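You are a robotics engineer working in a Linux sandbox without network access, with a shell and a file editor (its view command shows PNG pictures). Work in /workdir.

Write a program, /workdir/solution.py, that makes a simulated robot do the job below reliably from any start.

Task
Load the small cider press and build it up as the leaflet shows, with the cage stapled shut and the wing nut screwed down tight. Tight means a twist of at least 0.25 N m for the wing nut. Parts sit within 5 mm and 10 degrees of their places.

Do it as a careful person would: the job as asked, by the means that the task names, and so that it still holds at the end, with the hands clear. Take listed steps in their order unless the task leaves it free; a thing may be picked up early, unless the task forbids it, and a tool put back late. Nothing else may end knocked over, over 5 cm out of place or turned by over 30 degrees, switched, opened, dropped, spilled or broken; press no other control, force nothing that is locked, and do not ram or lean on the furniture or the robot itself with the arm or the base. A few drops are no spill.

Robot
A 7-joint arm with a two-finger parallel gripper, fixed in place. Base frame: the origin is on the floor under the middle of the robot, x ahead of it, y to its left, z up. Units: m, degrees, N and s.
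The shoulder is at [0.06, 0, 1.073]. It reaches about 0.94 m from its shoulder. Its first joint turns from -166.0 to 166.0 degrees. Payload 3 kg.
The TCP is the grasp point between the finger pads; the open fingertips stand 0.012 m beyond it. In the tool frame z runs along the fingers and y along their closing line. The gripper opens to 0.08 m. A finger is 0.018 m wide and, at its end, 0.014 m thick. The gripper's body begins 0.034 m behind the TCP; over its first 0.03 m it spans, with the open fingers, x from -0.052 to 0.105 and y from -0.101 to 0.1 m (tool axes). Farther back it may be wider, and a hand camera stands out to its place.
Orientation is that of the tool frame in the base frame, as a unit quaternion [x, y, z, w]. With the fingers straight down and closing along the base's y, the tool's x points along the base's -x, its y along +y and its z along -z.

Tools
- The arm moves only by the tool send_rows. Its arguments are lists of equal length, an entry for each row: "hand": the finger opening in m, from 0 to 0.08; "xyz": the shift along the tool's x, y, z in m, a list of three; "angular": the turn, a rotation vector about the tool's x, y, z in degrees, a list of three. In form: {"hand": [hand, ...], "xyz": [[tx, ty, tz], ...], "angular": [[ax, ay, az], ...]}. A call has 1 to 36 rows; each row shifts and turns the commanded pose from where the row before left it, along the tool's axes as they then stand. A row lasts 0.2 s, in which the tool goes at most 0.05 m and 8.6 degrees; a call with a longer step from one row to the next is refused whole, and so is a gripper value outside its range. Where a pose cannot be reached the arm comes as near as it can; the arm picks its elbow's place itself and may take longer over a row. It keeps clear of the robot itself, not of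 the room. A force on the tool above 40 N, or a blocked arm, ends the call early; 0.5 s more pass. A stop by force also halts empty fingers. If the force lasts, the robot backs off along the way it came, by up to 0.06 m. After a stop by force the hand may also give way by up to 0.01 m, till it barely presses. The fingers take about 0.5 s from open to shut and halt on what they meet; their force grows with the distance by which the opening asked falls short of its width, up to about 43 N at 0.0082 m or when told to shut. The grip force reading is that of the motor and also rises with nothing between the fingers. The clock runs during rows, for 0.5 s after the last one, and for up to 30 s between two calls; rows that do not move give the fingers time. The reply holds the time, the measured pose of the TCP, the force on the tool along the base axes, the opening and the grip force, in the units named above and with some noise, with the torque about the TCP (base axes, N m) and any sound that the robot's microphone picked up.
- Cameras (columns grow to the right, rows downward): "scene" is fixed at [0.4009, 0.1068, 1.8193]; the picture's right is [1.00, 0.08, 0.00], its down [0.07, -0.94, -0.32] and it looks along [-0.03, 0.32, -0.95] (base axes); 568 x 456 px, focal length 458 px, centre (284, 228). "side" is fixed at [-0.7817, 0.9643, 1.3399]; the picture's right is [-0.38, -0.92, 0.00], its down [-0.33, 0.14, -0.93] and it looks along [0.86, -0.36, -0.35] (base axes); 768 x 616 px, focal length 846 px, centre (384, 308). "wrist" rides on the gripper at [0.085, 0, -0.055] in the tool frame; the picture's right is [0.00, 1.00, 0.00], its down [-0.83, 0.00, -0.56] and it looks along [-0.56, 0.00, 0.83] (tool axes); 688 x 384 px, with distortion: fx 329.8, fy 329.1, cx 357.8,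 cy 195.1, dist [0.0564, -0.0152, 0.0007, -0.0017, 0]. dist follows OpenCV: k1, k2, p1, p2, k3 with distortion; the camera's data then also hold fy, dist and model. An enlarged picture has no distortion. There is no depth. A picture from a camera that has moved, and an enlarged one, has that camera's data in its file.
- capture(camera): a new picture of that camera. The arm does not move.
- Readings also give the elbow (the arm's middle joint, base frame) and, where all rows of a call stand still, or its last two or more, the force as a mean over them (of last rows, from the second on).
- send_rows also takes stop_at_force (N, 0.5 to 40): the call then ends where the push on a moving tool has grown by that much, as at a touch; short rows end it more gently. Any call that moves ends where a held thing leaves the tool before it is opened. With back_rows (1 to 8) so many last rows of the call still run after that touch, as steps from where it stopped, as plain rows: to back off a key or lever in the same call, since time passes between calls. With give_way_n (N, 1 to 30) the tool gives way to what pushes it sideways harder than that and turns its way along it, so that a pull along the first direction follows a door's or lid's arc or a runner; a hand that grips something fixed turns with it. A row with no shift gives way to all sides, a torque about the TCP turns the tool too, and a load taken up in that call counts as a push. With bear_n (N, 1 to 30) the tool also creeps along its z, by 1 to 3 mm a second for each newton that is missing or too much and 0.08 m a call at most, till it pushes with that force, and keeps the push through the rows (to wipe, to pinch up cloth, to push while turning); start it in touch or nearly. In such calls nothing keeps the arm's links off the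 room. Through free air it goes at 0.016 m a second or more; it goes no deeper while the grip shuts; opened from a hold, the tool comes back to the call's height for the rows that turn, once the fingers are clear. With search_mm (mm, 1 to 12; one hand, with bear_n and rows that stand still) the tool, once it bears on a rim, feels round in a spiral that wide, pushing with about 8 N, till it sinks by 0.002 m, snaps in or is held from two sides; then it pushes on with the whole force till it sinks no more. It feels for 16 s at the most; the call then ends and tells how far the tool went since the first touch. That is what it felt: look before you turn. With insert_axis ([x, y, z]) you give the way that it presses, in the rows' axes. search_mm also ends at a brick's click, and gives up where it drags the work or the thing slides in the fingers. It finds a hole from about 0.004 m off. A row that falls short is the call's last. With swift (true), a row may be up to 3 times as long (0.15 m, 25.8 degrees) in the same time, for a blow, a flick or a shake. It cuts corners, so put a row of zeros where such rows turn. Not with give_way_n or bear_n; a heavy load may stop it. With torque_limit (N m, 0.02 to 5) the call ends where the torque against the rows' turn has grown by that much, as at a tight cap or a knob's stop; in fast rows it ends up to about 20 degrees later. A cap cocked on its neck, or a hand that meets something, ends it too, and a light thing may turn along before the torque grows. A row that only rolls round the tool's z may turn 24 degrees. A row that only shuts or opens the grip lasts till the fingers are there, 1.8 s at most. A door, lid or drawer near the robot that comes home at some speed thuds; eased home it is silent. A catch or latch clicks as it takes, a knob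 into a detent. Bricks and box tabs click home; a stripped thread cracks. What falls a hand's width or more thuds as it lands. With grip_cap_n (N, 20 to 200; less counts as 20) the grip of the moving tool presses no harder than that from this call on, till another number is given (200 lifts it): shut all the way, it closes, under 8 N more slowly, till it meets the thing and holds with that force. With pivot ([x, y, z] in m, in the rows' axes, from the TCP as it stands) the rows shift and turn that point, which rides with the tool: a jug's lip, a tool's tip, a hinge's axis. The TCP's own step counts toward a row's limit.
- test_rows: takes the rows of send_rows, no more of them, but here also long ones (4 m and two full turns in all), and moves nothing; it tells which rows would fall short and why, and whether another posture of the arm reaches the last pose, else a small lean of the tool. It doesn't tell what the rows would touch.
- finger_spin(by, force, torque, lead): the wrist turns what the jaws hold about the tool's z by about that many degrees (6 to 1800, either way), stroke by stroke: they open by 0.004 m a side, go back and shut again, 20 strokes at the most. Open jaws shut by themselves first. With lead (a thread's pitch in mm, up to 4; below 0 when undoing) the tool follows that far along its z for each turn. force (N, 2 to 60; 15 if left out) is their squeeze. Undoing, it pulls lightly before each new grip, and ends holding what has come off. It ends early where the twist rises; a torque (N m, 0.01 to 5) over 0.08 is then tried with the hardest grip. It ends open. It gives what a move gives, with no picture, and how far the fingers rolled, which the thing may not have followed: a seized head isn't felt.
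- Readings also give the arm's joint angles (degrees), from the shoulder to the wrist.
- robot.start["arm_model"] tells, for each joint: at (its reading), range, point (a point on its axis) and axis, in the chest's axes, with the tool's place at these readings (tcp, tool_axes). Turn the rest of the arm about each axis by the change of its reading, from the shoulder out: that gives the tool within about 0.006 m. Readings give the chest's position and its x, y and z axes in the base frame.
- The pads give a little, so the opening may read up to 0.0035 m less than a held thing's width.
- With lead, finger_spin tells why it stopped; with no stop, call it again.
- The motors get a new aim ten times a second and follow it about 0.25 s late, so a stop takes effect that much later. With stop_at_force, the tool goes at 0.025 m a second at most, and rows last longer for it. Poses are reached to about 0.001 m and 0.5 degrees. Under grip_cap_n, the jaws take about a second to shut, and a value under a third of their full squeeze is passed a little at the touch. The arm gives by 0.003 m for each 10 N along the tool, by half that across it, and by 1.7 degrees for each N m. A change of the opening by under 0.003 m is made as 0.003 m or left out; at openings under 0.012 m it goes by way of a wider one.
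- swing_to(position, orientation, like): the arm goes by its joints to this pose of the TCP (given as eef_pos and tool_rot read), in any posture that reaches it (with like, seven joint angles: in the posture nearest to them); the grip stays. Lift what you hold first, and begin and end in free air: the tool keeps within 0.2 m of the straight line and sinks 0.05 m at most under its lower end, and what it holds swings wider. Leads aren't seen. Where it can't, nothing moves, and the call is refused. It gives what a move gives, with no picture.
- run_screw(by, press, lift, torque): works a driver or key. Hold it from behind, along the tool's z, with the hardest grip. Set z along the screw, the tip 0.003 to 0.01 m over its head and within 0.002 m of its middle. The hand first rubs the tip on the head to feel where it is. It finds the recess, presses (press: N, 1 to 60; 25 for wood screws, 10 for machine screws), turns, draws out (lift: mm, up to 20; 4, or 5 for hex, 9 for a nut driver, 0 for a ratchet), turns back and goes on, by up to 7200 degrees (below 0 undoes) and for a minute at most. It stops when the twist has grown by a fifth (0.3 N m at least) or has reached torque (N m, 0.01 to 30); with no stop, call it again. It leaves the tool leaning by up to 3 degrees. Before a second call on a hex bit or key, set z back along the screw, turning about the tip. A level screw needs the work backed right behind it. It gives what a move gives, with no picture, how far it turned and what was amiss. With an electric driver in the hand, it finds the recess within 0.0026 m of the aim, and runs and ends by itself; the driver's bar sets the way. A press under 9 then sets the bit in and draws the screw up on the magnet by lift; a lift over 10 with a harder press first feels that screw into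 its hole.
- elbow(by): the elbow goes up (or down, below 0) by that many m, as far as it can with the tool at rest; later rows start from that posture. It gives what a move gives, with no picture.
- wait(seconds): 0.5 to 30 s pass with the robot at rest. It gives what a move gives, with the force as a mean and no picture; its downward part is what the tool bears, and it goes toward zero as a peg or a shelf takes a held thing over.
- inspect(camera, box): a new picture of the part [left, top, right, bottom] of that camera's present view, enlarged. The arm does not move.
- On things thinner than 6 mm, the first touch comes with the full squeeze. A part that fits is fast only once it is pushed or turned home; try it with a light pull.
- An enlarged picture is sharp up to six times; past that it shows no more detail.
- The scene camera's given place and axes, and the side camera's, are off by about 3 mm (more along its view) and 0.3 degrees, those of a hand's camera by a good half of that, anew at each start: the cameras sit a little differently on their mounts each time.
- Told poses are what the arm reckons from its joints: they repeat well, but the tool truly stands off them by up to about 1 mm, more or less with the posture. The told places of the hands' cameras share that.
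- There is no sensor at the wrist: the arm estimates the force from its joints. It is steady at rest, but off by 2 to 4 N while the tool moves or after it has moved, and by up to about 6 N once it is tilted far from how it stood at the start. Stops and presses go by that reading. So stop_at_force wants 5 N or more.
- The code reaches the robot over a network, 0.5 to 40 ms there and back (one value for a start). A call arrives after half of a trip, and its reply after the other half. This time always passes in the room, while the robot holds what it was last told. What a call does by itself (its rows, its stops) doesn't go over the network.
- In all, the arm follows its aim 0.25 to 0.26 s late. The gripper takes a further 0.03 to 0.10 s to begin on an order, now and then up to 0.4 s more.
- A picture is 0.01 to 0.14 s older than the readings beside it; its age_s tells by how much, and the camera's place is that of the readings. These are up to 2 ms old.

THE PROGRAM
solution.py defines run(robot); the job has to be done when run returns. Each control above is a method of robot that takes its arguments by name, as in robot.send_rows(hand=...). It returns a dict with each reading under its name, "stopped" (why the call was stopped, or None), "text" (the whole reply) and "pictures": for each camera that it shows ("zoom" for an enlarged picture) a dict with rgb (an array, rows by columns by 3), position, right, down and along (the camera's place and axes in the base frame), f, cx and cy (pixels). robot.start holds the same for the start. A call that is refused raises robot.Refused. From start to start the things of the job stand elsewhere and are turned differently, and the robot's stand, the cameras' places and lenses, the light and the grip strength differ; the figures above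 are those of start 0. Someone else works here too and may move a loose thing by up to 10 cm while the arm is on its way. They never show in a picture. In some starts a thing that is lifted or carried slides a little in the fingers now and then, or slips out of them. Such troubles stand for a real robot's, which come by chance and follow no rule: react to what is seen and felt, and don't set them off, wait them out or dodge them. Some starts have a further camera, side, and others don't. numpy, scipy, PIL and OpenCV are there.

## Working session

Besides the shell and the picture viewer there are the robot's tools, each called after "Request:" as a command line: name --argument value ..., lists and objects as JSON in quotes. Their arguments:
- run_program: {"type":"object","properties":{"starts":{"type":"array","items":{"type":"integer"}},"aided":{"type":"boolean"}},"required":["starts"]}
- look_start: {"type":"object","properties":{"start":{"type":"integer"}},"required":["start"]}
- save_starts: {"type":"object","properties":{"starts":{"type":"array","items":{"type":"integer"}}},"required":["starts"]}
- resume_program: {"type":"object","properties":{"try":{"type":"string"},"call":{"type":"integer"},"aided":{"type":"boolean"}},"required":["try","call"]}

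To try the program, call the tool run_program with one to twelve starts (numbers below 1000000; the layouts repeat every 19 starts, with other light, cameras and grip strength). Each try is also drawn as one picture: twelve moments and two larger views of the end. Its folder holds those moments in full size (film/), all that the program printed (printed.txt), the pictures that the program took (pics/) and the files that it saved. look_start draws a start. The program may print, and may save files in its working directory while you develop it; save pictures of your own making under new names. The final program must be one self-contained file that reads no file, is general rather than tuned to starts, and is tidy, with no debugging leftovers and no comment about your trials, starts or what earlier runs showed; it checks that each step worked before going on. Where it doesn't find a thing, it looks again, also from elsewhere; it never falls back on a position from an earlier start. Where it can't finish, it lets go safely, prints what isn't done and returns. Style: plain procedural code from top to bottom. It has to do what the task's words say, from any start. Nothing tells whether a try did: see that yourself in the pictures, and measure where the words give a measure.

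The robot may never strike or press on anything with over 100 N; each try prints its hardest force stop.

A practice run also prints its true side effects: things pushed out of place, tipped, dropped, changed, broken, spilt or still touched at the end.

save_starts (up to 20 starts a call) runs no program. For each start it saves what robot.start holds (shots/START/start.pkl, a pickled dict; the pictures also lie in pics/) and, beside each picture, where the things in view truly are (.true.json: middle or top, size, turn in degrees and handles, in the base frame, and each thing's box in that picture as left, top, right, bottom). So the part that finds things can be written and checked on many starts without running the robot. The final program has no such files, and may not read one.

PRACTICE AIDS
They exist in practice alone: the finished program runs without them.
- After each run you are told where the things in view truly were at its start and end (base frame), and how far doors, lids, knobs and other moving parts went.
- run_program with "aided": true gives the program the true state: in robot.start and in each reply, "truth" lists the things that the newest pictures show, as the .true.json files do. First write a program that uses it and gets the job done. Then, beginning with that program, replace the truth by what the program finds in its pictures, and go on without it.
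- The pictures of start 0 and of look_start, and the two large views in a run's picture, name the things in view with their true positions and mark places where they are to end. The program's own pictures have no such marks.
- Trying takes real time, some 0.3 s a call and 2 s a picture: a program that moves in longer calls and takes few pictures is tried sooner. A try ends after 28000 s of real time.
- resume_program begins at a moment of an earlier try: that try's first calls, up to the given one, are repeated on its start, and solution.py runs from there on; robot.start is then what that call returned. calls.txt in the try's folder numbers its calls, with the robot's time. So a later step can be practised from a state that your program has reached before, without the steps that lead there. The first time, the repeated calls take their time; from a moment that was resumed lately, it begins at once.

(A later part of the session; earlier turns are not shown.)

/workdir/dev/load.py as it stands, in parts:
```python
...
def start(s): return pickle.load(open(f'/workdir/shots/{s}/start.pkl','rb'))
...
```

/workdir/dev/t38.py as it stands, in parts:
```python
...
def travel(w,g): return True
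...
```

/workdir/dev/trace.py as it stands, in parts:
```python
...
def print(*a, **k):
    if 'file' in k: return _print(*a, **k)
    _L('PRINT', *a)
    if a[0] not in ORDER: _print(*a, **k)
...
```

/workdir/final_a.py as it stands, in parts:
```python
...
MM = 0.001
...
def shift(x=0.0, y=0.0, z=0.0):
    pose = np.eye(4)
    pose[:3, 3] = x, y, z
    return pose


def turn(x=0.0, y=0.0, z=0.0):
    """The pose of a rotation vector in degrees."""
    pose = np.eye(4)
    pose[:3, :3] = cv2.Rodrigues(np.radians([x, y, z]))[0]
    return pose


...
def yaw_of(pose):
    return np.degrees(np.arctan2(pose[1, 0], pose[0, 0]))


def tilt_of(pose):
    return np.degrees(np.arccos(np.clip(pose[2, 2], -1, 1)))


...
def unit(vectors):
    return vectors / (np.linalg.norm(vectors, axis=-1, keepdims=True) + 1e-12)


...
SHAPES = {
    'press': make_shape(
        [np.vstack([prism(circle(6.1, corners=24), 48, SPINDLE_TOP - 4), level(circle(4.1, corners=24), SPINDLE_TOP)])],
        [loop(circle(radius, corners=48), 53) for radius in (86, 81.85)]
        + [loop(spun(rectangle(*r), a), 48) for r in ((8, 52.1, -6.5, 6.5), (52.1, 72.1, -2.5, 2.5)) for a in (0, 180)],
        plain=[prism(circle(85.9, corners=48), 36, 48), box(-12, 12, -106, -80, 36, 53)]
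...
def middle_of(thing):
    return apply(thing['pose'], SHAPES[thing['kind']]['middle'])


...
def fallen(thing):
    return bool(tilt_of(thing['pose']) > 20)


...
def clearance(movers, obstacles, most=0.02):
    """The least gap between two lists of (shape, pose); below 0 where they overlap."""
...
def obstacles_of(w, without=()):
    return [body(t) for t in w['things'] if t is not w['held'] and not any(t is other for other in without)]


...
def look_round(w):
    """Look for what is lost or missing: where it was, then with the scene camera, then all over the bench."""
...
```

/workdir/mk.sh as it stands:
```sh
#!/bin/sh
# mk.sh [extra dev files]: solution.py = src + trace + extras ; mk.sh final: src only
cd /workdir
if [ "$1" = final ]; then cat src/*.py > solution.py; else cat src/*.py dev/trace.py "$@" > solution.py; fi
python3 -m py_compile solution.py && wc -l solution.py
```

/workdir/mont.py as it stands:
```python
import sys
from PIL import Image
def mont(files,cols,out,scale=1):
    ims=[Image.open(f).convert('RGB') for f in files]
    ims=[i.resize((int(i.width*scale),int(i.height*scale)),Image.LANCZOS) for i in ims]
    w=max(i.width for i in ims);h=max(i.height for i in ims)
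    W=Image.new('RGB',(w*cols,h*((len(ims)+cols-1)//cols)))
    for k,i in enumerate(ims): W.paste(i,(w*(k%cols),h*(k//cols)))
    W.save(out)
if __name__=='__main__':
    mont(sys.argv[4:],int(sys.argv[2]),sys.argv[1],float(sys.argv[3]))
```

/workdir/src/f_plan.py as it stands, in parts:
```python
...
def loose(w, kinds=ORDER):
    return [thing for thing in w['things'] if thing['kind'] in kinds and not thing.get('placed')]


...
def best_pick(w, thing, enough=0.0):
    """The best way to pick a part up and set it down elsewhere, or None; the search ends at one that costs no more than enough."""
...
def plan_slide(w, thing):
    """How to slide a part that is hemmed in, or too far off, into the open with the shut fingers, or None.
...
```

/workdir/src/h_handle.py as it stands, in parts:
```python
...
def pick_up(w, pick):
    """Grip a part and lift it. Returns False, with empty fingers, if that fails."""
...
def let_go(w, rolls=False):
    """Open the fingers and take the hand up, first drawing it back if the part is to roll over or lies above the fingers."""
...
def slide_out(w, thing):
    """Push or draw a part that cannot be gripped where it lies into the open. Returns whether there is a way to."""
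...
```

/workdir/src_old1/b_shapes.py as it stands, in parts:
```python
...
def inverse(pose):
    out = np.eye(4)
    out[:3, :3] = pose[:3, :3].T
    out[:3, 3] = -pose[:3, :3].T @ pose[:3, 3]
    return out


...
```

```bash
cd /workdir && for d in 054_start91 056_start91 054_start92; do echo $d; awk '{dt=$2-t; t=$2; if($4=="inspect") printf "|%d ", $1; else printf "%s%.1f ", ($4=="swing_to"?"s":""), dt}' runs/$d/calls.txt | fold -w 240; echo; done | head -24
```

```text
054_start91
3.6 s1.0 s1.0 s1.0 s1.0 2.1 s1.0 s1.0 |9 |10 |11 |12 |13 |14 |15 |16 |17 17.8 s1.0 s1.0 s1.0 s1.0 s1.0 2.3 |25 4.0 |27 3.0 |29 7.7 s0.8 s1.0 0.9 |34 2.7 |36 1.9 0.9 0.9 1.6 2.0 |42 7.5 s1.0 s1.0 |46 2.0 0.9 1.7 0.9 1.5 1.2 |53 3.5 0.7 |56 2
.7 |58 1.9 1.0 0.9 1.6 1.9 |64 2.6 |66 2.0 0.9 0.9 1.9 0.7 1.6 1.1 |74 10.4 1.5 s0.9 s1.1 1.3 |80 2.7 |82 1.9 0.9 1.1 2.0 |87 6.3 |89 2.8 0.9 1.5 0.9 0.9 1.5 1.1 |97 4.6 s1.0 s0.9 0.7 |102 2.7 |104 1.9 1.0 1.9 |108 6.6 |110 2.8 1.6 1.1 1.0 
1.5 1.1 |117 7.0 s1.0 s0.9 s1.1 0.9 |123 2.7 |125 1.9 0.9 0.9 1.9 |130 6.8 |132 1.5 0.9 0.9 2.9 1.3 1.5 1.1 |140 4.9 s0.9 0.9 |144 2.6 |146 1.9 0.9 0.9 1.4 1.9 |152 3.6 |154 1.7 0.9 3.0 1.3 1.5 1.1 |161 8.3 s1.0 s1.0 1.2 |166 2.7 |168 1.9 0
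.9 0.9 0.9 1.9 |174 5.3 |176 1.6 0.9 3.8 1.2 1.5 1.1 |183 5.6 s0.9 s0.8 1.4 |188 2.7 |190 1.9 0.9 1.9 |194 6.1 |196 1.6 0.9 0.9 3.5 1.7 1.5 1.1 |204 10.5 s1.1 s1.0 0.9 |209 2.9 |211 1.8 0.9 1.0 0.9 1.9 |217 8.2 s1.0 s1.0 s1.0 |222 1.3 1.5 1
.4 1.5 1.1 |228 4.1 s0.9 0.9 |232 2.7 |234 1.8 1.0 0.9 0.9 1.9 |240 7.0 |242 1.5 1.0 0.9 2.0 0.9 1.5 1.1 |250 5.2 0.9 |253 2.7 |255 1.9 0.9 1.0 1.9 |260 5.6 |262 1.4 0.9 0.9 5.2 1.3 1.5 1.1 |270 7.2 s0.9 s0.9 0.7 |275 2.7 |277 1.9 0.9 0.9 0
.9 1.9 |283 5.2 |285 1.4 0.9 0.9 2.2 1.2 1.5 1.2 3.6 0.9 2.5 0.7 |297 1.4 1.0 0.9 1.1 2.1 1.8 |304 2.8 0.9 0.9 1.1 2.9 1.4 |311 2.8 1.1 0.9 4.1 1.5 |317 2.8 0.9 0.9 0.9 4.5 1.4 |324 2.8 0.9 0.9 1.1 2.9 1.5 |331 2.8 0.9 0.9 0.9 2.9 1.4 |338 
2.7 1.0 0.9 0.9 2.9 1.8 |345 2.7 0.9 1.0 2.9 0.9 |351 2.8 0.9 1.1 3.3 1.4 |357 2.8 0.9 0.9 2.9 0.9 |363 2.9 0.9 2.9 0.9 |368 2.8 1.0 1.1 8.1 1.5 |374 2.9 0.9 0.9 1.1 4.1 1.1 1.2 1.1 1.1 1.1 1.1 1.0 |387 1.8 1.1 1.5 0.7 
056_start91
3.4 s1.1 s1.0 s1.0 s1.0 2.1 s0.9 s1.1 |9 |10 |11 |12 |13 |14 |15 |16 |17 17.6 s1.0 s1.0 s1.0 s1.0 s1.0 2.2 |25 3.8 |27 3.1 |29 7.3 s0.9 s0.9 0.9 |34 2.7 |36 1.9 1.0 0.9 1.6 1.9 |42 7.4 s1.1 s0.9 |46 2.0 1.5 1.3 1.6 1.1 |52 3.6 0.8 |55 2.7 |
57 1.9 0.9 1.7 1.9 |62 2.6 |64 2.1 0.9 0.9 1.8 0.9 1.5 1.1 |72 10.8 1.3 s0.9 s1.0 1.3 |78 2.7 |80 2.0 0.9 1.9 |84 6.1 |86 2.9 0.9 1.5 0.9 1.1 1.6 1.1 |94 4.5 s1.1 0.9 |98 2.6 3.1 0.7 |102 2.7 |104 2.0 0.9 1.9 |108 8.0 |110 2.9 0.9 0.9 1.6 1
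.0 0.9 1.5 1.1 |119 7.6 s1.0 s1.0 s1.0 0.9 |125 2.7 |127 1.9 0.9 1.9 |131 6.8 |133 1.3 0.9 3.2 1.2 1.6 1.1 |140 4.9 1.0 |143 2.6 |145 1.8 0.9 1.0 1.4 1.9 |151 3.7 |153 3.9 s1.0 |156 1.5 |158 1.2 2.7 1.6 1.6 1.1 |164 1.2 s1.0 0.9 |168 2.7 |1
70 1.9 0.9 0.9 1.5 1.9 |176 3.6 |178 1.5 0.9 3.2 1.2 1.5 1.1 |185 8.1 s1.0 s1.0 0.7 |190 2.7 |192 1.9 0.9 0.9 0.9 1.9 |198 5.1 |200 1.5 1.0 0.9 1.4 1.1 0.8 |207 1.6 0.9 3.8 1.2 1.5 1.1 |214 5.6 s1.0 0.9 |218 2.7 |220 1.9 1.0 0.9 0.9 1.9 |22
6 6.1 |228 1.5 0.9 0.9 3.6 1.6 1.5 1.1 |236 9.8 s1.1 s1.0 0.7 |241 3.7 |243 1.8 1.0 1.9 |247 5.6 s1.0 s1.0 s0.9 |252 1.3 0.9 1.0 1.5 1.3 1.5 1.1 |260 6.3 s0.9 s1.0 s1.0 0.7 |266 2.6 |268 1.8 0.9 0.9 2.0 |273 6.0 |275 1.6 0.9 1.8 1.2 1.6 1.1
 |282 4.3 s0.9 s0.9 0.7 |287 2.7 |289 2.0 0.9 1.4 2.0 |294 5.7 |296 1.4 0.9 0.9 5.3 0.9 1.5 1.1 |304 7.1 s1.0 s0.9 1.0 |309 2.7 |311 1.9 0.9 0.9 0.9 2.0 |317 4.2 |319 1.4 2.3 1.6 1.5 1.1 3.7 0.9 2.5 0.7 |329 1.5 0.9 0.9 0.9 2.1 1.8 |336 2.8
 1.1 2.9 1.4 |341 2.9 0.9 0.9 0.9 2.9 1.4 |348 2.9 0.9 1.1 2.9 1.4 |354 2.8 1.1 2.9 1.5 |359 2.8 1.1 2.9 1.4 |364 2.8 0.9 0.9 1.1 3.1 1.5 |371 2.8 0.9 1.1 3.0 0.9 |377 2.8 1.1 2.9 1.5 |382 2.8 0.9 0.9 1.9 2.9 1.6 |389 2.8 0.9 0.9 2.9 0.9 |3
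95 2.8 0.9 1.0 8.4 1.7 |401 2.8 0.9 0.9 1.1 5.2 1.1 1.1 1.1 1.1 1.1 1.2 1.1 0.9 |415 1.8 1.2 1.5 0.7 
054_start92
3.6 s1.1 s1.0 s1.0 s1.0 2.7 s1.7 s1.1 |9 |10 |11 |12 |13 |14 |15 |16 |17 17.5 s1.8 s1.0 s1.0 s1.1 s1.0 |24 3.0 |26 3.0 |28 10.6 0.9 |31 2.7 |33 1.9 0.9 0.9 1.3 2.7 |39 6.5 |41 2.0 0.9 0.9 2.1 0.9 1.5 1.1 |49 8.5 s0.9 s0.9 1.3 |54 2.7 |56 1.
9 0.9 1.3 1.9 |61 5.7 |63 2.1 1.0 0.9 1.8 1.2 1.5 1.1 |71 10.9 1.3 1.3 |75 2.7 |77 1.9 0.9 0.9 0.9 1.9 |83 5.4 |85 2.8 1.0 1.5 0.9 0.9 1.5 1.1 |93 6.1 s1.2 s1.2 0.7 |98 8.1 2.5 0.7 |102 9.2 |104 1.6 1.6 0.9 10.4 s1.3 s1.1 s1.1 0.7 |113 2.5 
10.2 s1.0 s1.0 s1.1 0.7 |120 2.7 |122 1.9 0.9 1.9 |126 2.8 |128 1.8 1.3 1.4 1.5 1.1 |134 7.7 s1.7 s1.0 s1.0 0.9 |140 2.7 |142 2.0 0.9 1.9 |146 20.1 2.0 s1.0 s1.7 |151 2.9 1.4 1.6 0.8 |156 2.9 0.9 1.6 0.9 0.9 1.5 1.1 |164 6.0 s1.0 s0.9 0.9 |
169 2.7 |171 1.9 0.9 1.4 1.9 |176 6.6 |178 1.3 0.9 0.9 3.0 1.2 1.5 1.1 |186 4.3 1.4 |189 2.7 |191 1.8 0.9 0.9 1.9 |196 6.3 s1.0 s1.1 s1.0 |201 1.3 0.9 0.9 3.0 1.2 1.5 1.2 |209 6.4 1.5 |212 2.7 |214 1.8 0.9 0.9 0.9 2.0 |220 4.7 |222 1.5 3.5 
1.6 1.6 1.2 |228 8.3 s1.0 s0.9 s1.0 0.9 |234 2.7 |236 1.9 0.9 0.9 1.9 |241 2.6 |243 1.6 1.3 1.3 1.5 1.1 |249 4.3 0.7 |252 2.6 |254 1.9 0.9 0.9 0.9 1.9 |260 5.9 s1.0 s1.1 |264 1.5 3.8 1.2 1.5 1.1 |270 6.6 1.0 |273 2.6 |275 1.8 0.9 0.9 0.9 1.
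9 |281 5.2 |283 1.4 0.9 0.9 2.0 1.2 1.5 1.1 |291 7.3 s1.0 s0.9 0.9 |296 2.7 |298 2.3 1.0 1.9 |302 3.2 |304 1.8 0.9 1.3 1.2 1.5 1.1 |311 6.5 s1.0 s1.0 0.9 |316 2.7 |318 1.8 0.9 0.9 1.9 |323 5.0 |325 1.4 0.9 0.9 2.0 0.9 1.5 1.1 |333 8.0 s0.8 
```

```bash
cd /workdir && for d in 054_start92; do awk '{dt=$2-t; t=$2; if($1>333){ if($4=="inspect") printf "|%d ", $1; else printf "%s%.1f ", ($4=="swing_to"?"s":""), dt}}' runs/$d/calls.txt | fold -w 240; echo; done; cat > solution.py <<'EOF'
def run(robot):
    print(robot.start['text'])
EOF
```

```text
8.0 s0.8 s0.9 0.9 |338 2.7 |340 1.9 0.9 0.9 1.4 1.9 |346 4.5 |348 1.2 |350 1.4 0.9 5.2 0.9 1.5 1.1 |357 6.7 s0.9 s0.9 s1.0 0.7 |363 2.6 |365 1.8 0.8 1.9 |369 4.5 |371 1.4 2.1 1.6 1.5 1.1 4.2 s0.9 s1.0 s0.9 0.9 2.4 0.7 |384 1.2 0.9 1.1 1.7 0
.9 |390 2.8 0.9 0.9 1.1 4.2 1.3 |397 2.8 0.9 0.9 1.1 4.1 1.3 |404 2.7 1.0 0.9 2.9 1.3 |410 2.8 0.9 2.9 1.3 |415 3.0 0.9 1.1 3.3 1.3 |421 2.8 0.9 2.9 2.3 |426 2.7 0.9 0.9 1.1 2.9 1.9 |433 2.8 1.1 2.7 1.8 |438 2.8 0.9 0.9 1.1 2.9 0.9 |445 2.8
 0.9 0.9 1.1 2.9 1.3 |452 2.8 0.9 1.1 3.0 1.3 |458 2.7 1.1 5.8 1.1 1.1 1.1 1.1 1.1 1.1 1.1 1.1 0.9 |471 1.8 1.1 1.5 0.7 
```

Request:
resume_program --try "054_start91" --call 322

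```text
start 91: the program ran to its end; ended at 498 s after 0 calls; force stops 1, the hardest at 40 N; side effects: tp nut is still touched; picture: runs/057_start91/film.png
truly, at the start (base frame, m): pulp bundle middle [0.165, 0.557, 0.771], turned 38.0 degrees; cage half middle [0.336, 0.6, 0.786], turned -140.0 degrees; cage staple middle [0.14, 0.67, 0.767], turned -15.0 degrees; half-moon board middle [0.401, 0.528, 0.758], turned -139.0 degrees; press block middle [0.012, 0.635, 0.75], turned -66.0 degrees; pulp bundle middle [0.43, 0.219, 0.771], turned 100.0 degrees; cage half middle [0.547, 0.362, 0.786], turned 61.0 degrees; cage staple middle [0.154, 0.724, 0.767], turned -15.0 degrees; half-moon board middle [0.568, 0.17, 0.758], turned 52.0 degrees; press block middle [0.63, 0.05, 0.75], turned 25.0 degrees; pressure plate middle [0.808, 0.202, 0.75], turned 64.0 degrees; wing nut middle [0.682, 0.21, 0.755], turned 163.0 degrees
truly, at the end (base frame, m): pulp bundle middle [0.411, 0.412, 0.815], turned -43.0 degrees; cage half middle [0.363, 0.365, 0.83], turned 135.0 degrees; cage staple middle [0.335, 0.443, 0.871], turned -45.0 degrees; half-moon board middle [0.41, 0.413, 0.864], turned -45.0 degrees; press block middle [0.401, 0.377, 0.888], turned -45.0 degrees; pulp bundle middle [0.367, 0.367, 0.815], turned 136.0 degrees; cage half middle [0.413, 0.414, 0.83], turned -45.0 degrees; cage staple middle [0.441, 0.336, 0.871], turned -46.0 degrees; half-moon board middle [0.365, 0.367, 0.864], turned 135.0 degrees; press block middle [0.374, 0.405, 0.888], turned 136.0 degrees; pressure plate middle [0.388, 0.389, 0.908], turned 67.0 degrees; wing nut middle [0.389, 0.389, 0.941], turned -135.0 degrees; leaflet middle [0.601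, 0.676, 0.873], turned -41.0 degrees; staple block middle [0.147, 0.697, 0.753], turned -15.0 degrees
time_s: 498.1
eef_pos: [0.3897, 0.3891, 0.942]
tool_rot: [-0.118, 0.993, 0.0, 0.0]
force: [4.3, 2.0, -0.1]
moment: [0.04, -0.23, 0.2]
grip_width: 0.0256
gripper_force: 34.0
joint angles: [32.2, 4.5, 17.5, 134.2, -2.0, 41.5, 37.6]
elbow: [0.1338, 0.0761, 1.382]
joints allow a turn about the tool's z of: [80.0, -250.0]
chest position: [0.0003, 0.0001, 1.0732]
chest axes: [[1.0, 0.0, -0.0002], [0.0, 1.0, -0.0001], [0.0002, 0.0001, 1.0]]
stops so far: 1, the hardest at 40 N
```

Request:
resume_program --try "054_start91" --call 270

```text
start 91: the program ran to its end; ended at 418 s after 0 calls; force stops 1, the hardest at 40 N; side effects: none; picture: runs/058_start91/film.png
truly, at the start (base frame, m): pulp bundle middle [0.165, 0.557, 0.771], turned 38.0 degrees; cage half middle [0.336, 0.6, 0.786], turned -140.0 degrees; cage staple middle [0.14, 0.67, 0.767], turned -15.0 degrees; half-moon board middle [0.401, 0.528, 0.758], turned -139.0 degrees; press block middle [0.012, 0.635, 0.75], turned -66.0 degrees; pulp bundle middle [0.43, 0.219, 0.771], turned 100.0 degrees; cage half middle [0.547, 0.362, 0.786], turned 61.0 degrees; cage staple middle [0.154, 0.724, 0.767], turned -15.0 degrees; half-moon board middle [0.568, 0.17, 0.758], turned 52.0 degrees; press block middle [0.63, 0.05, 0.75], turned 25.0 degrees; pressure plate middle [0.808, 0.202, 0.75], turned 64.0 degrees; wing nut middle [0.682, 0.21, 0.755], turned 163.0 degrees
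truly, at the end (base frame, m): pulp bundle middle [0.411, 0.412, 0.815], turned -43.0 degrees; cage half middle [0.363, 0.365, 0.83], turned 135.0 degrees; cage staple middle [0.335, 0.443, 0.871], turned -45.0 degrees; half-moon board middle [0.41, 0.413, 0.864], turned -45.0 degrees; press block middle [0.401, 0.377, 0.888], turned -45.0 degrees; pulp bundle middle [0.367, 0.367, 0.815], turned 136.0 degrees; cage half middle [0.413, 0.414, 0.83], turned -45.0 degrees; cage staple middle [0.441, 0.336, 0.871], turned -46.0 degrees; half-moon board middle [0.365, 0.367, 0.864], turned 135.0 degrees; press block middle [0.374, 0.405, 0.888], turned 136.0 degrees; pressure plate middle [0.388, 0.389, 0.908], turned 67.0 degrees; wing nut middle [0.682, 0.21, 0.755], turned 163.0 degrees; leaflet middle [0.601, 0.676, 0.873], turned -41.0 degrees
1.01 times; it has an f, cx and cy of its own
```

Request:
resume_program --try "054_start91" --call 160

```text
start 91: the program ran to its end; ended at 244 s after 0 calls; force stops 1, the hardest at 40 N; side effects: none; picture: runs/059_start91/film.png
truly, at the start (base frame, m): pulp bundle middle [0.165, 0.557, 0.771], turned 38.0 degrees; cage half middle [0.336, 0.6, 0.786], turned -140.0 degrees; cage staple middle [0.14, 0.67, 0.767], turned -15.0 degrees; half-moon board middle [0.401, 0.528, 0.758], turned -139.0 degrees; press block middle [0.012, 0.635, 0.75], turned -66.0 degrees; pulp bundle middle [0.43, 0.219, 0.771], turned 100.0 degrees; cage half middle [0.547, 0.362, 0.786], turned 61.0 degrees; cage staple middle [0.154, 0.724, 0.767], turned -15.0 degrees; half-moon board middle [0.568, 0.17, 0.758], turned 52.0 degrees; press block middle [0.63, 0.05, 0.75], turned 25.0 degrees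; pressure plate middle [0.808, 0.202, 0.75], turned 64.0 degrees; wing nut middle [0.682, 0.21, 0.755], turned 163.0 degrees
truly, at the end (base frame, m): pulp bundle middle [0.411, 0.412, 0.815], turned -43.0 degrees; cage half middle [0.364, 0.365, 0.83], turned 135.0 degrees; cage staple middle [0.335, 0.443, 0.871], turned -45.0 degrees; half-moon board middle [0.401, 0.528, 0.758], turned -139.0 degrees; press block middle [0.012, 0.635, 0.75], turned -66.0 degrees; pulp bundle middle [0.367, 0.367, 0.815], turned 136.0 degrees; cage half middle [0.413, 0.414, 0.83], turned -45.0 degrees; cage staple middle [0.442, 0.336, 0.871], turned -45.0 degrees; half-moon board middle [0.568, 0.17, 0.758], turned 52.0 degrees; press block middle [0.63, 0.05, 0.75], turned 25.0 degrees; pressure plate middle [0.808, 0.202, 0.75], turned 64.0 degrees; wing nut middle [0.682, 0.21, 0.755], turned 163.0 degrees; leaflet middle [0.601, 0.676, 0.873], turned -41.0 degrees; staple block middle [0.147, 0.697, 0.753], turned -15.0 degrees
time_s: 243.8
eef_pos: [0.3339, 0.4432, 0.9562]
tool_rot: [0.382, 0.923, -0.012, 0.035]
force: [-0.5, -0.5, -0.7]
moment: [0.04, -0.2, 0.16]
grip_width: 0.0319
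gripper_force: 0.0
joint angles: [71.5, 4.9, -12.3, 130.9, -4.4, 45.2, 107.3]
elbow: [0.1108, 0.0961, 1.381]
joints allow a turn about the tool's z of: [10.0, -310.0]
chest position: [0.0001, -0.0001, 1.0732]
chest axes: [[1.0, 0.0, 0.0], [0.0, 1.0, 0.0001], [0.0, -0.0001, 1.0]]
stops so far: 1, the hardest at 40 N
```

Request:
resume_program --try "054_start91" --call 72

```text
start 91: the program ran to its end; ended at 107 s after 0 calls; force stops 1, the hardest at 40 N; side effects: none; picture: runs/060_start91/film.png
truly, at the start (base frame, m): pulp bundle middle [0.165, 0.557, 0.771], turned 38.0 degrees; cage half middle [0.336, 0.6, 0.786], turned -140.0 degrees; cage staple middle [0.14, 0.67, 0.767], turned -15.0 degrees; half-moon board middle [0.401, 0.528, 0.758], turned -139.0 degrees; press block middle [0.012, 0.635, 0.75], turned -66.0 degrees; pulp bundle middle [0.43, 0.219, 0.771], turned 100.0 degrees; cage half middle [0.547, 0.362, 0.786], turned 61.0 degrees; cage staple middle [0.154, 0.724, 0.767], turned -15.0 degrees; half-moon board middle [0.568, 0.17, 0.758], turned 52.0 degrees; press block middle [0.63, 0.05, 0.75], turned 25.0 degrees; pressure plate middle [0.808, 0.202, 0.75], turned 64.0 degrees; wing nut middle [0.682, 0.21, 0.755], turned 163.0 degrees
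truly, at the end (base frame, m): pulp bundle middle [0.413, 0.413, 0.815], turned -42.0 degrees; cage half middle [0.336, 0.6, 0.786], turned -140.0 degrees; cage staple middle [0.14, 0.67, 0.767], turned -15.0 degrees; half-moon board middle [0.401, 0.528, 0.758], turned -139.0 degrees; press block middle [0.012, 0.635, 0.75], turned -66.0 degrees; pulp bundle middle [0.366, 0.365, 0.815], turned 135.0 degrees; cage half middle [0.547, 0.362, 0.786], turned 61.0 degrees; cage staple middle [0.154, 0.724, 0.767], turned -15.0 degrees; half-moon board middle [0.568, 0.17, 0.758], turned 52.0 degrees; press block middle [0.63, 0.05, 0.75], turned 25.0 degrees; pressure plate middle [0.808, 0.202, 0.75], turned 64.0 degrees; wing nut middle [0.682, 0.21, 0.755], turned 163.0 degrees; leaflet middle [0.601, 0.676, 0.873], turned -41.0 degrees; staple block middle [0.147, 0.697, 0.753], turned -15.0 degrees
time_s: 107.0
eef_pos: [0.3795, 0.3525, 0.8655]
tool_rot: [0.378, 0.904, 0.07, -0.188]
force: [0.3, 0.0, 0.9]
moment: [0.13, -0.05, 0.04]
grip_width: 0.0496
gripper_force: 0.0
joint angles: [43.7, 11.1, -0.5, 138.7, 39.2, 38.6, 55.8]
elbow: [0.1628, 0.0981, 1.367]
joints allow a turn about the tool's z of: [60.0, -270.0]
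chest position: [0.0001, -0.0, 1.0732]
chest axes: [[1.0, 0.0, 0.0], [0.0, 1.0, 0.0], [0.0, 0.0, 1.0]]
stops so far: 1, the hardest at 40 N
```

Request:
resume_program --try "054_start91" --call 71

```text
start 91: the program ran to its end; ended at 105 s after 0 calls; force stops 1, the hardest at 40 N; side effects: none; picture: runs/061_start91/film.png
truly, at the start (base frame, m): pulp bundle middle [0.165, 0.557, 0.771], turned 38.0 degrees; cage half middle [0.336, 0.6, 0.786], turned -140.0 degrees; cage staple middle [0.14, 0.67, 0.767], turned -15.0 degrees; half-moon board middle [0.401, 0.528, 0.758], turned -139.0 degrees; press block middle [0.012, 0.635, 0.75], turned -66.0 degrees; pulp bundle middle [0.43, 0.219, 0.771], turned 100.0 degrees; cage half middle [0.547, 0.362, 0.786], turned 61.0 degrees; cage staple middle [0.154, 0.724, 0.767], turned -15.0 degrees; half-moon board middle [0.568, 0.17, 0.758], turned 52.0 degrees; press block middle [0.63, 0.05, 0.75], turned 25.0 degrees; pressure plate middle [0.808, 0.202, 0.75], turned 64.0 degrees; wing nut middle [0.682, 0.21, 0.755], turned 163.0 degrees
truly, at the end (base frame, m): pulp bundle middle [0.413, 0.413, 0.815], turned -42.0 degrees; cage half middle [0.336, 0.6, 0.786], turned -140.0 degrees; cage staple middle [0.14, 0.67, 0.767], turned -15.0 degrees; half-moon board middle [0.401, 0.528, 0.758], turned -139.0 degrees; press block middle [0.012, 0.635, 0.75], turned -66.0 degrees; pulp bundle middle [0.366, 0.365, 0.815], turned 135.0 degrees; cage half middle [0.547, 0.362, 0.786], turned 61.0 degrees; cage staple middle [0.154, 0.724, 0.767], turned -15.0 degrees; half-moon board middle [0.568, 0.17, 0.758], turned 52.0 degrees; press block middle [0.63, 0.05,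 0.75], turned 25.0 degrees; pressure plate middle [0.808, 0.202, 0.75], turned 64.0 degrees; wing nut middle [0.682, 0.21, 0.755], turned 163.0 degrees; leaflet middle [0.601, 0.676, 0.873], turned -41.0 degrees; staple block middle [0.147, 0.697, 0.753], turned -15.0 degrees
time_s: 105.4
eef_pos: [0.3796, 0.3524, 0.8401]
tool_rot: [0.378, 0.904, 0.07, -0.189]
force: [1.2, 0.2, 1.3]
mean force: [0.42, -1.41, 1.96]
moment: [-0.02, 0.01, 0.1]
grip_width: 0.0546
gripper_force: 0.0
joint angles: [43.6, 14.9, 0.2, 138.2, 41.9, 36.0, 52.8]
elbow: [0.1759, 0.1111, 1.357]
joints allow a turn about the tool's z of: [70.0, -330.0]
chest position: [0.0001, -0.0, 1.0732]
chest axes: [[1.0, 0.0, 0.0], [0.0, 1.0, 0.0], [0.0, 0.0, 1.0]]
stops so far: 1, the hardest at 40 N
stopped in row 1: the force on the tool passed its limit at 40 N (the readings are from after the stop); the commanded pose is now the measured one
```

Request:
resume_program --try "054_start91" --call 70

```text
start 91: the program ran to its end; ended at 105 s after 0 calls; force stops 0; side effects: tp pulp1 is still touched; picture: runs/062_start91/film.png
truly, at the start (base frame, m): pulp bundle middle [0.165, 0.557, 0.771], turned 38.0 degrees; cage half middle [0.336, 0.6, 0.786], turned -140.0 degrees; cage staple middle [0.14, 0.67, 0.767], turned -15.0 degrees; half-moon board middle [0.401, 0.528, 0.758], turned -139.0 degrees; press block middle [0.012, 0.635, 0.75], turned -66.0 degrees; pulp bundle middle [0.43, 0.219, 0.771], turned 100.0 degrees; cage half middle [0.547, 0.362, 0.786], turned 61.0 degrees; cage staple middle [0.154, 0.724, 0.767], turned -15.0 degrees; half-moon board middle [0.568, 0.17, 0.758], turned 52.0 degrees; press block middle [0.63, 0.05, 0.75], turned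 25.0 degrees; pressure plate middle [0.808, 0.202, 0.75], turned 64.0 degrees; wing nut middle [0.682, 0.21, 0.755], turned 163.0 degrees
truly, at the end (base frame, m): pulp bundle middle [0.412, 0.412, 0.815], turned -44.0 degrees; cage half middle [0.336, 0.6, 0.786], turned -140.0 degrees; cage staple middle [0.14, 0.67, 0.767], turned -15.0 degrees; half-moon board middle [0.401, 0.528, 0.758], turned -139.0 degrees; press block middle [0.012, 0.635, 0.75], turned -66.0 degrees; pulp bundle middle [0.366, 0.366, 0.815], turned 135.0 degrees; cage half middle [0.547, 0.362, 0.786], turned 61.0 degrees; cage staple middle [0.154, 0.724, 0.767], turned -15.0 degrees; half-moon board middle [0.568, 0.17, 0.758], turned 52.0 degrees; press block middle [0.63, 0.05, 0.75], turned 25.0 degrees; pressure plate middle [0.808, 0.202, 0.75], turned 64.0 degrees; wing nut middle [0.682, 0.21, 0.755], turned 163.0 degrees; leaflet middle [0.601, 0.676, 0.873], turned -41.0 degrees; staple block middle [0.147, 0.697, 0.753], turned -15.0 degrees
time_s: 104.7
eef_pos: [0.3792, 0.3525, 0.8403]
tool_rot: [0.378, 0.904, 0.072, -0.188]
force: [1.2, -0.1, -1.0]
moment: [-0.01, -0.16, 0.09]
grip_width: 0.0456
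gripper_force: 20.3
joint angles: [43.5, 14.8, 0.2, 138.3, 42.2, 35.8, 52.5]
elbow: [0.1758, 0.1111, 1.358]
joints allow a turn about the tool's z of: [70.0, -330.0]
chest position: [0.0001, -0.0, 1.0732]
chest axes: [[1.0, 0.0, 0.0], [0.0, 1.0, 0.0], [0.0, 0.0, 1.0]]
stopped in row 5: the force on the tool changed by as much as was asked; the commanded pose now lies on the row's line, as far along as the tool got
```

```bash
cd /workdir; P=runs/054_start92/pics; ls $P | grep png | tr '\n' ' ' | cut -c1-700
```

```text
000_scene.png 000_side.png 000_wrist.png 011_zoom.png 012_zoom.png 013_zoom.png 014_zoom.png 015_zoom.png 016_zoom.png 017_zoom.png 018_zoom.png 019_zoom.png 028_zoom.png 030_zoom.png 033_zoom.png 037_zoom.png 039_zoom.png 047_zoom.png 050_zoom.png 059_zoom.png 065_zoom.png 068_zoom.png 074_zoom.png 077_zoom.png 086_zoom.png 091_zoom.png 093_zoom.png 100_zoom.png 103_zoom.png 112_zoom.png 118_zoom.png 123_zoom.png 126_zoom.png 136_zoom.png 144_zoom.png 146_zoom.png 150_zoom.png 153_zoom.png 159_zoom.png 166_zoom.png 168_zoom.png 172_zoom.png 178_zoom.png 183_zoom.png 192_zoom.png 197_zoom.png 200_zoom.png 205_zoom.png 207_zoom.png 216_zoom.png 219_zoom.png 221_zoom.png 227_zoom.png 232_zoom.
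```

Request:
resume_program --try "054_start92" --call 105

```text
start 92: the program ran to its end; ended at 185 s after 0 calls; force stops 0; side effects: tp cage0 is still touched; picture: runs/063_start92/film.png
truly, at the start (base frame, m): pulp bundle middle [0.198, 0.59, 0.771], turned 139.0 degrees; cage half middle [0.524, 0.667, 0.786], turned 146.0 degrees; cage staple middle [0.161, 0.693, 0.767], turned -42.0 degrees; half-moon board middle [0.343, 0.77, 0.758], turned -78.0 degrees; press block middle [0.152, 0.832, 0.75], turned -77.0 degrees; pulp bundle middle [0.389, 0.389, 0.771], turned -30.0 degrees; cage half middle [0.738, 0.444, 0.786], turned 95.0 degrees; cage staple middle [0.199, 0.734, 0.767], turned -42.0 degrees; half-moon board middle [0.634, 0.35, 0.758], turned -37.0 degrees; press block middle [0.79, 0.24, 0.75], turned -20.0 degrees; pressure plate middle [0.547, 0.214, 0.75], turned -73.0 degrees; wing nut middle [0.701, 0.219, 0.755], turned -45.0 degrees
truly, at the end (base frame, m): pulp bundle middle [0.474, 0.474, 0.815], turned 135.0 degrees; cage half middle [0.577, 0.677, 0.786], turned 144.0 degrees; cage staple middle [0.161, 0.693, 0.767], turned -42.0 degrees; half-moon board middle [0.343, 0.77, 0.758], turned -78.0 degrees; press block middle [0.152, 0.832, 0.75], turned -77.0 degrees; pulp bundle middle [0.518, 0.518, 0.815], turned -45.0 degrees; cage half middle [0.47, 0.47, 0.83], turned 135.0 degrees; cage staple middle [0.199, 0.734, 0.767], turned -42.0 degrees; half-moon board middle [0.634, 0.35, 0.758], turned -37.0 degrees; press block middle [0.79, 0.24, 0.75], turned -20.0 degrees; pressure plate middle [0.547, 0.214, 0.75], turned -73.0 degrees; wing nut middle [0.701, 0.219, 0.755],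 turned -45.0 degrees; leaflet middle [0.672, 0.805, 0.873], turned -40.0 degrees; staple block middle [0.18, 0.713, 0.753], turned -42.0 degrees
time_s: 185.4
eef_pos: [0.5462, 0.6565, 0.8484]
tool_rot: [0.052, 0.922, -0.021, 0.384]
force: [1.4, 2.1, 0.4]
moment: [-0.09, 0.09, -0.29]
grip_width: 0.0231
gripper_force: 0.1
joint angles: [61.8, 60.6, -3.6, 64.0, -53.8, 49.2, 101.4]
elbow: [0.2139, 0.2759, 1.156]
joints allow a turn about the tool's z of: [20.0, -310.0]
chest position: [0.0001, 0.0001, 1.0731]
chest axes: [[1.0, 0.0, 0.0], [0.0, 1.0, 0.0], [0.0, 0.0, 1.0]]
stopped in row 5: the force on the tool changed by as much as was asked; the commanded pose now lies on the row's line, as far along as the tool got
```

Request:
resume_program --try "054_start92" --call 155

```text
start 92: the program ran to its end; ended at 287 s after 0 calls; force stops 0; side effects: tp cage0 is still touched; picture: runs/064_start92/film.png
truly, at the start (base frame, m): pulp bundle middle [0.198, 0.59, 0.771], turned 139.0 degrees; cage half middle [0.524, 0.667, 0.786], turned 146.0 degrees; cage staple middle [0.161, 0.693, 0.767], turned -42.0 degrees; half-moon board middle [0.343, 0.77, 0.758], turned -78.0 degrees; press block middle [0.152, 0.832, 0.75], turned -77.0 degrees; pulp bundle middle [0.389, 0.389, 0.771], turned -30.0 degrees; cage half middle [0.738, 0.444, 0.786], turned 95.0 degrees; cage staple middle [0.199, 0.734, 0.767], turned -42.0 degrees; half-moon board middle [0.634, 0.35, 0.758], turned -37.0 degrees; press block middle [0.79, 0.24, 0.75], turned -20.0 degrees; pressure plate middle [0.547, 0.214, 0.75], turned -73.0 degrees; wing nut middle [0.701, 0.219, 0.755], turned -45.0 degrees
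truly, at the end (base frame, m): pulp bundle middle [0.474, 0.474, 0.815], turned 135.0 degrees; cage half middle [0.526, 0.523, 0.852], turned -46.0 degrees; cage staple middle [0.161, 0.693, 0.767], turned -42.0 degrees; half-moon board middle [0.343, 0.77, 0.758], turned -78.0 degrees; press block middle [0.152, 0.832, 0.75], turned -77.0 degrees; pulp bundle middle [0.517, 0.517, 0.815], turned -45.0 degrees; cage half middle [0.47, 0.47, 0.83], turned 135.0 degrees; cage staple middle [0.199, 0.734, 0.767], turned -42.0 degrees; half-moon board middle [0.634, 0.35, 0.758], turned -37.0 degrees; press block middle [0.79, 0.24, 0.75], turned -20.0 degrees; pressure plate middle [0.547, 0.214, 0.75], turned -73.0 degrees; wing nut middle [0.701, 0.219, 0.755], turned -45.0 degrees; leaflet middle [0.672, 0.805, 0.873], turned -40.0 degrees; staple block middle [0.18, 0.713, 0.753], turned -42.0 degrees
time_s: 287.0
eef_pos: [0.5457, 0.5413, 0.8913]
tool_rot: [0.348, 0.857, 0.148, -0.349]
force: [0.9, -0.3, -2.1]
mean force: [0.98, -0.3, -2.13]
moment: [-0.13, -0.09, 0.05]
grip_width: 0.0096
gripper_force: 37.0
joint angles: [36.2, 48.5, 3.3, 76.4, 45.4, 69.0, 60.3]
elbow: [0.292, 0.1759, 1.2209]
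joints allow a turn about the tool's z of: [60.0, -310.0]
chest position: [0.0001, 0.0001, 1.0731]
chest axes: [[1.0, 0.0, 0.0], [0.0, 1.0, 0.0], [0.0, 0.0, 1.0]]
```

```bash
cd /workdir; cp solution.py dev/say.py; head -3 solution.py; P=runs/054_start92/pics; python3 mont.py a.png 3 0.7 $P/118_zoom.png $P/123_zoom.png $P/126_zoom.png $P/136_zoom.png $P/144_zoom.png $P/146_zoom.png $P/150_zoom.png $P/153_zoom.png $P/159_zoom.png $P/172_zoom.png $P/178_zoom.png $P/183_zoom.png
```

```text
def run(robot):
    print(robot.start['text'])
```

View /workdir/a.png

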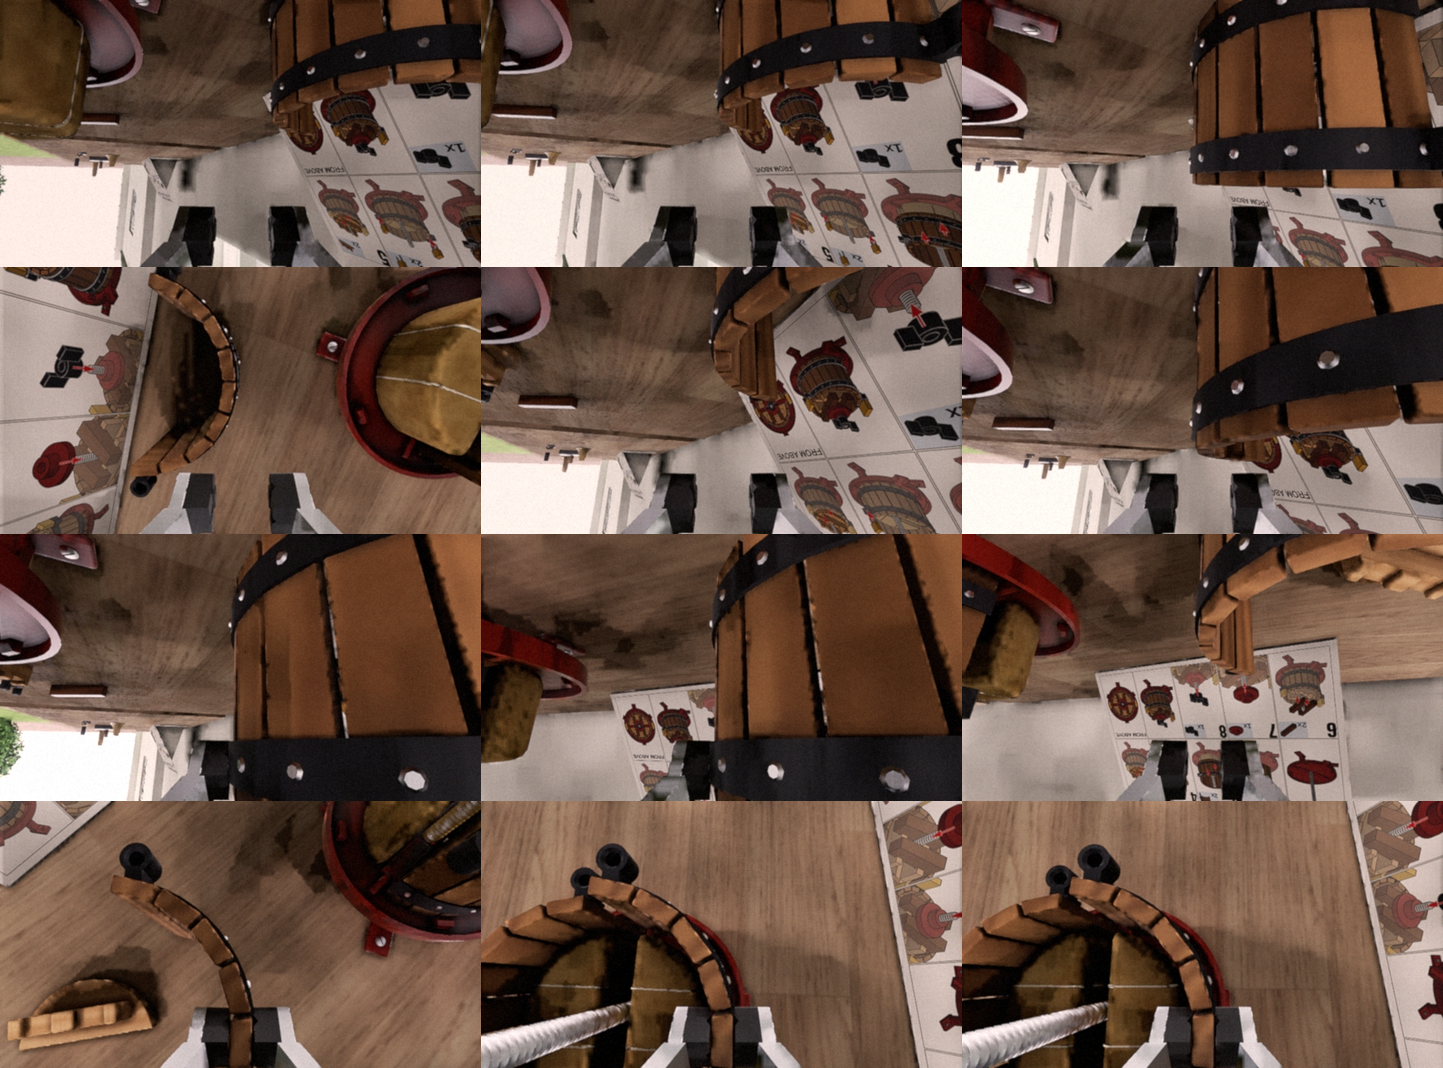

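Request:
resume_program --try "054_start92" --call 349

```text
start 92: the program ran to its end; ended at 558 s after 0 calls; force stops 2, the hardest at 46 N; side effects: tp plate is still touched; picture: runs/065_start92/film.png
truly, at the start (base frame, m): pulp bundle middle [0.198, 0.59, 0.771], turned 139.0 degrees; cage half middle [0.524, 0.667, 0.786], turned 146.0 degrees; cage staple middle [0.161, 0.693, 0.767], turned -42.0 degrees; half-moon board middle [0.343, 0.77, 0.758], turned -78.0 degrees; press block middle [0.152, 0.832, 0.75], turned -77.0 degrees; pulp bundle middle [0.389, 0.389, 0.771], turned -30.0 degrees; cage half middle [0.738, 0.444, 0.786], turned 95.0 degrees; cage staple middle [0.199, 0.734, 0.767], turned -42.0 degrees; half-moon board middle [0.634, 0.35, 0.758], turned -37.0 degrees; press block middle [0.79, 0.24, 0.75], turned -20.0 degrees; pressure plate middle [0.547, 0.214, 0.75], turned -73.0 degrees; wing nut middle [0.701, 0.219, 0.755], turned -45.0 degrees
truly, at the end (base frame, m): pulp bundle middle [0.474, 0.474, 0.815], turned 135.0 degrees; cage half middle [0.521, 0.52, 0.83], turned -46.0 degrees; cage staple middle [0.443, 0.549, 0.871], turned 133.0 degrees; half-moon board middle [0.262, 0.54, 0.758], turned -96.0 degrees; press block middle [0.207, 0.61, 0.749], turned -163.0 degrees; pulp bundle middle [0.517, 0.517, 0.815], turned -45.0 degrees; cage half middle [0.471, 0.471, 0.83], turned 134.0 degrees; cage staple middle [0.549, 0.441, 0.871], turned -46.0 degrees; half-moon board middle [0.519, 0.517, 0.864], turned -45.0 degrees; press block middle [0.79, 0.24, 0.75], turned -20.0 degrees; pressure plate middle [0.494, 0.494, 0.972], turned -68.0 degrees; wing nut middle [0.701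, 0.219, 0.755], turned -45.0 degrees; leaflet middle [0.672, 0.805, 0.873], turned -40.0 degrees; staple block middle [0.181, 0.713, 0.753], turned -43.0 degrees
time_s: 557.7
eef_pos: [0.494, 0.4944, 0.9844]
tool_rot: [0.976, -0.216, 0.008, 0.0]
force: [-0.1, 1.6, -4.4]
moment: [-0.12, -0.01, -0.19]
grip_width: 0.0276
gripper_force: 36.8
joint angles: [41.4, 23.6, 8.5, 99.5, -5.0, 56.8, -103.1]
elbow: [0.2029, 0.1419, 1.33]
joints allow a turn about the tool's z of: [250.0, -110.0]
chest position: [0.0001, 0.0001, 1.0731]
chest axes: [[1.0, 0.0, 0.0], [0.0, 1.0, 0.0], [0.0, 0.0, 1.0]]
stops so far: 2, the hardest at 46 N
```

```bash
cd /workdir; cat > dev/x_drag.py <<'EOF'


# ---- lab: drag parts by their tops, as planned
SLIDES = [s for s in SLIDES if s[0] > 0]
_ends = open_ends
def open_ends(w, thing, along): return [(c, l) for c, l in _ends(w, thing, along) if 0.035 < l < 0.09]
def _drag(w, thing):
    kind, before = thing['kind'], middle_of(thing); plan = plan_slide(w, thing)
    if plan is None: return print('drag', kind, 'no plan')
    slide_out(w, thing); look_round(w)
    after = min(map(middle_of, loose(w, [kind])), key=lambda m: np.linalg.norm(m - before - plan[1] / 2))
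    print('drag', kind, 'tilt', round(180 - tilt_of(plan[0])), 'moved', round((after - before) @ unit(plan[1]) / MM), 'of', round(np.linalg.norm(plan[1]) / MM))
def build(w):
    thing = loose(w, ['staple'])[0]; pick = best_pick(w, thing, 1.5)
    if pick_up(w, pick):
        P = w['press']['pose']
        spot = max((P @ shift(*0.15 * turn(z=a)[:2, 0], 0.03) for a in range(180, 361, 10)), key=lambda s: clearance([(SHAPES['staple'], s)], obstacles_of(w), .1))
        travel(w, shift(*spot[:3, 3]) @ turn(z=yaw_of(w['tool'] @ thing['in_hand'])) @ inverse(thing['in_hand'])); let_go(w); thing['lost'] = w['dropped'] = True; look_round(w)
        for t in loose(w, ['staple']):
            if fallen(t): _drag(w, t)
    for kind in ('plate', 'nut', 'board', 'cage', 'block'):
        _drag(w, loose(w, [kind])[0])
EOF
./mk.sh dev/x_drag.py
```

```text
2237 solution.py
```

Request:
run_program --starts '[1,13]'

```text
start 1: the program ran to its end; ended at 205 s after 109 calls; force stops 0; side effects: none; picture: runs/066_start1/film.png
truly, at the start (base frame, m): pulp bundle middle [0.225, 0.404, 0.771], turned -103.0 degrees; cage half middle [0.422, 0.578, 0.786], turned -115.0 degrees; cage staple middle [0.242, 0.671, 0.767], turned -34.0 degrees; half-moon board middle [0.19, 0.557, 0.758], turned 147.0 degrees; press block middle [0.024, 0.582, 0.75], turned -25.0 degrees; pulp bundle middle [0.622, 0.013, 0.771], turned 94.0 degrees; cage half middle [0.638, 0.357, 0.786], turned 105.0 degrees; cage staple middle [0.274, 0.717, 0.767], turned -34.0 degrees; half-moon board middle [0.383, 0.268, 0.758], turned 79.0 degrees; press block middle [0.818, 0.196, 0.75], turned 74.0 degrees; pressure plate middle [0.438, 0.121, 0.75], turned 20.0 degrees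; wing nut middle [0.546, 0.167, 0.755], turned 75.0 degrees
truly, at the end (base frame, m): pulp bundle middle [0.225, 0.404, 0.771], turned -103.0 degrees; cage half middle [0.421, 0.581, 0.786], turned -115.0 degrees; cage staple middle [0.242, 0.671, 0.767], turned -34.0 degrees; half-moon board middle [0.177, 0.553, 0.758], turned 146.0 degrees; press block middle [0.024, 0.582, 0.75], turned -25.0 degrees; pulp bundle middle [0.622, 0.013, 0.771], turned 94.0 degrees; cage half middle [0.638, 0.357, 0.786], turned 105.0 degrees; cage staple middle [0.497, 0.249, 0.745], turned -37.0 degrees; half-moon board middle [0.383, 0.268, 0.758], turned 79.0 degrees; press block middle [0.752, 0.16, 0.75], turned 71.0 degrees; pressure plate middle [0.438, 0.121, 0.75], turned 20.0 degrees; wing nut middle [0.573, 0.159, 0.753], turned 91.0 degrees
drag staple tilt 0 moved 66 of 66
drag plate no plan
drag nut tilt 0 moved 28 of 46
drag board tilt 0 moved 14 of 46
drag cage tilt 0 moved 2 of 66
drag block tilt 0 moved 75 of 86
The press is built up and the wing nut is tight.

start 13: the program ran to its end; ended at 222 s after 119 calls; force stops 0; side effects: none; picture: runs/066_start13/film.png
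truly, at the start (base frame, m): pulp bundle middle [0.187, 0.453, 0.771], turned -153.0 degrees; cage half middle [0.475, 0.581, 0.786], turned 167.0 degrees; cage staple middle [0.209, 0.668, 0.767], turned -28.0 degrees; half-moon board middle [0.265, 0.564, 0.758], turned 82.0 degrees; press block middle [0.039, 0.604, 0.75], turned -94.0 degrees; pulp bundle middle [0.237, 0.384, 0.771], turned 43.0 degrees; cage half middle [0.591, 0.437, 0.786], turned -156.0 degrees; cage staple middle [0.235, 0.718, 0.767], turned -28.0 degrees; half-moon board middle [0.394, 0.282, 0.758], turned 105.0 degrees; press block middle [0.613, 0.206, 0.75], turned -65.0 degrees; pressure plate middle [0.625, 0.034, 0.75], turned 119.0 degrees; wing nut middle [0.444, 0.131, 0.755], turned 124.0 degrees
truly, at the end (base frame, m): pulp bundle middle [0.187, 0.453, 0.771], turned -153.0 degrees; cage half middle [0.475, 0.581, 0.786], turned 167.0 degrees; cage staple middle [0.209, 0.668, 0.767], turned -28.0 degrees; half-moon board middle [0.282, 0.626, 0.758], turned 82.0 degrees; press block middle [0.039, 0.604, 0.75], turned -94.0 degrees; pulp bundle middle [0.237, 0.384, 0.771], turned 43.0 degrees; cage half middle [0.591, 0.448, 0.786], turned -157.0 degrees; cage staple middle [0.476, 0.337, 0.762], turned -28.0 degrees; half-moon board middle [0.394, 0.282, 0.758], turned 105.0 degrees; press block middle [0.657, 0.206, 0.75], turned -65.0 degrees; pressure plate middle [0.67, 0.035, 0.75], turned 119.0 degrees; wing nut middle [0.444, 0.131, 0.755], turned 124.0 degrees
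drag staple tilt 0 moved -1 of 66
drag plate tilt 0 moved 46 of 46
drag nut no plan
drag board tilt 0 moved 64 of 66
drag cage tilt 0 moved -9 of 66
drag block tilt 0 moved 47 of 46
The press is built up and the wing nut is tight.
```

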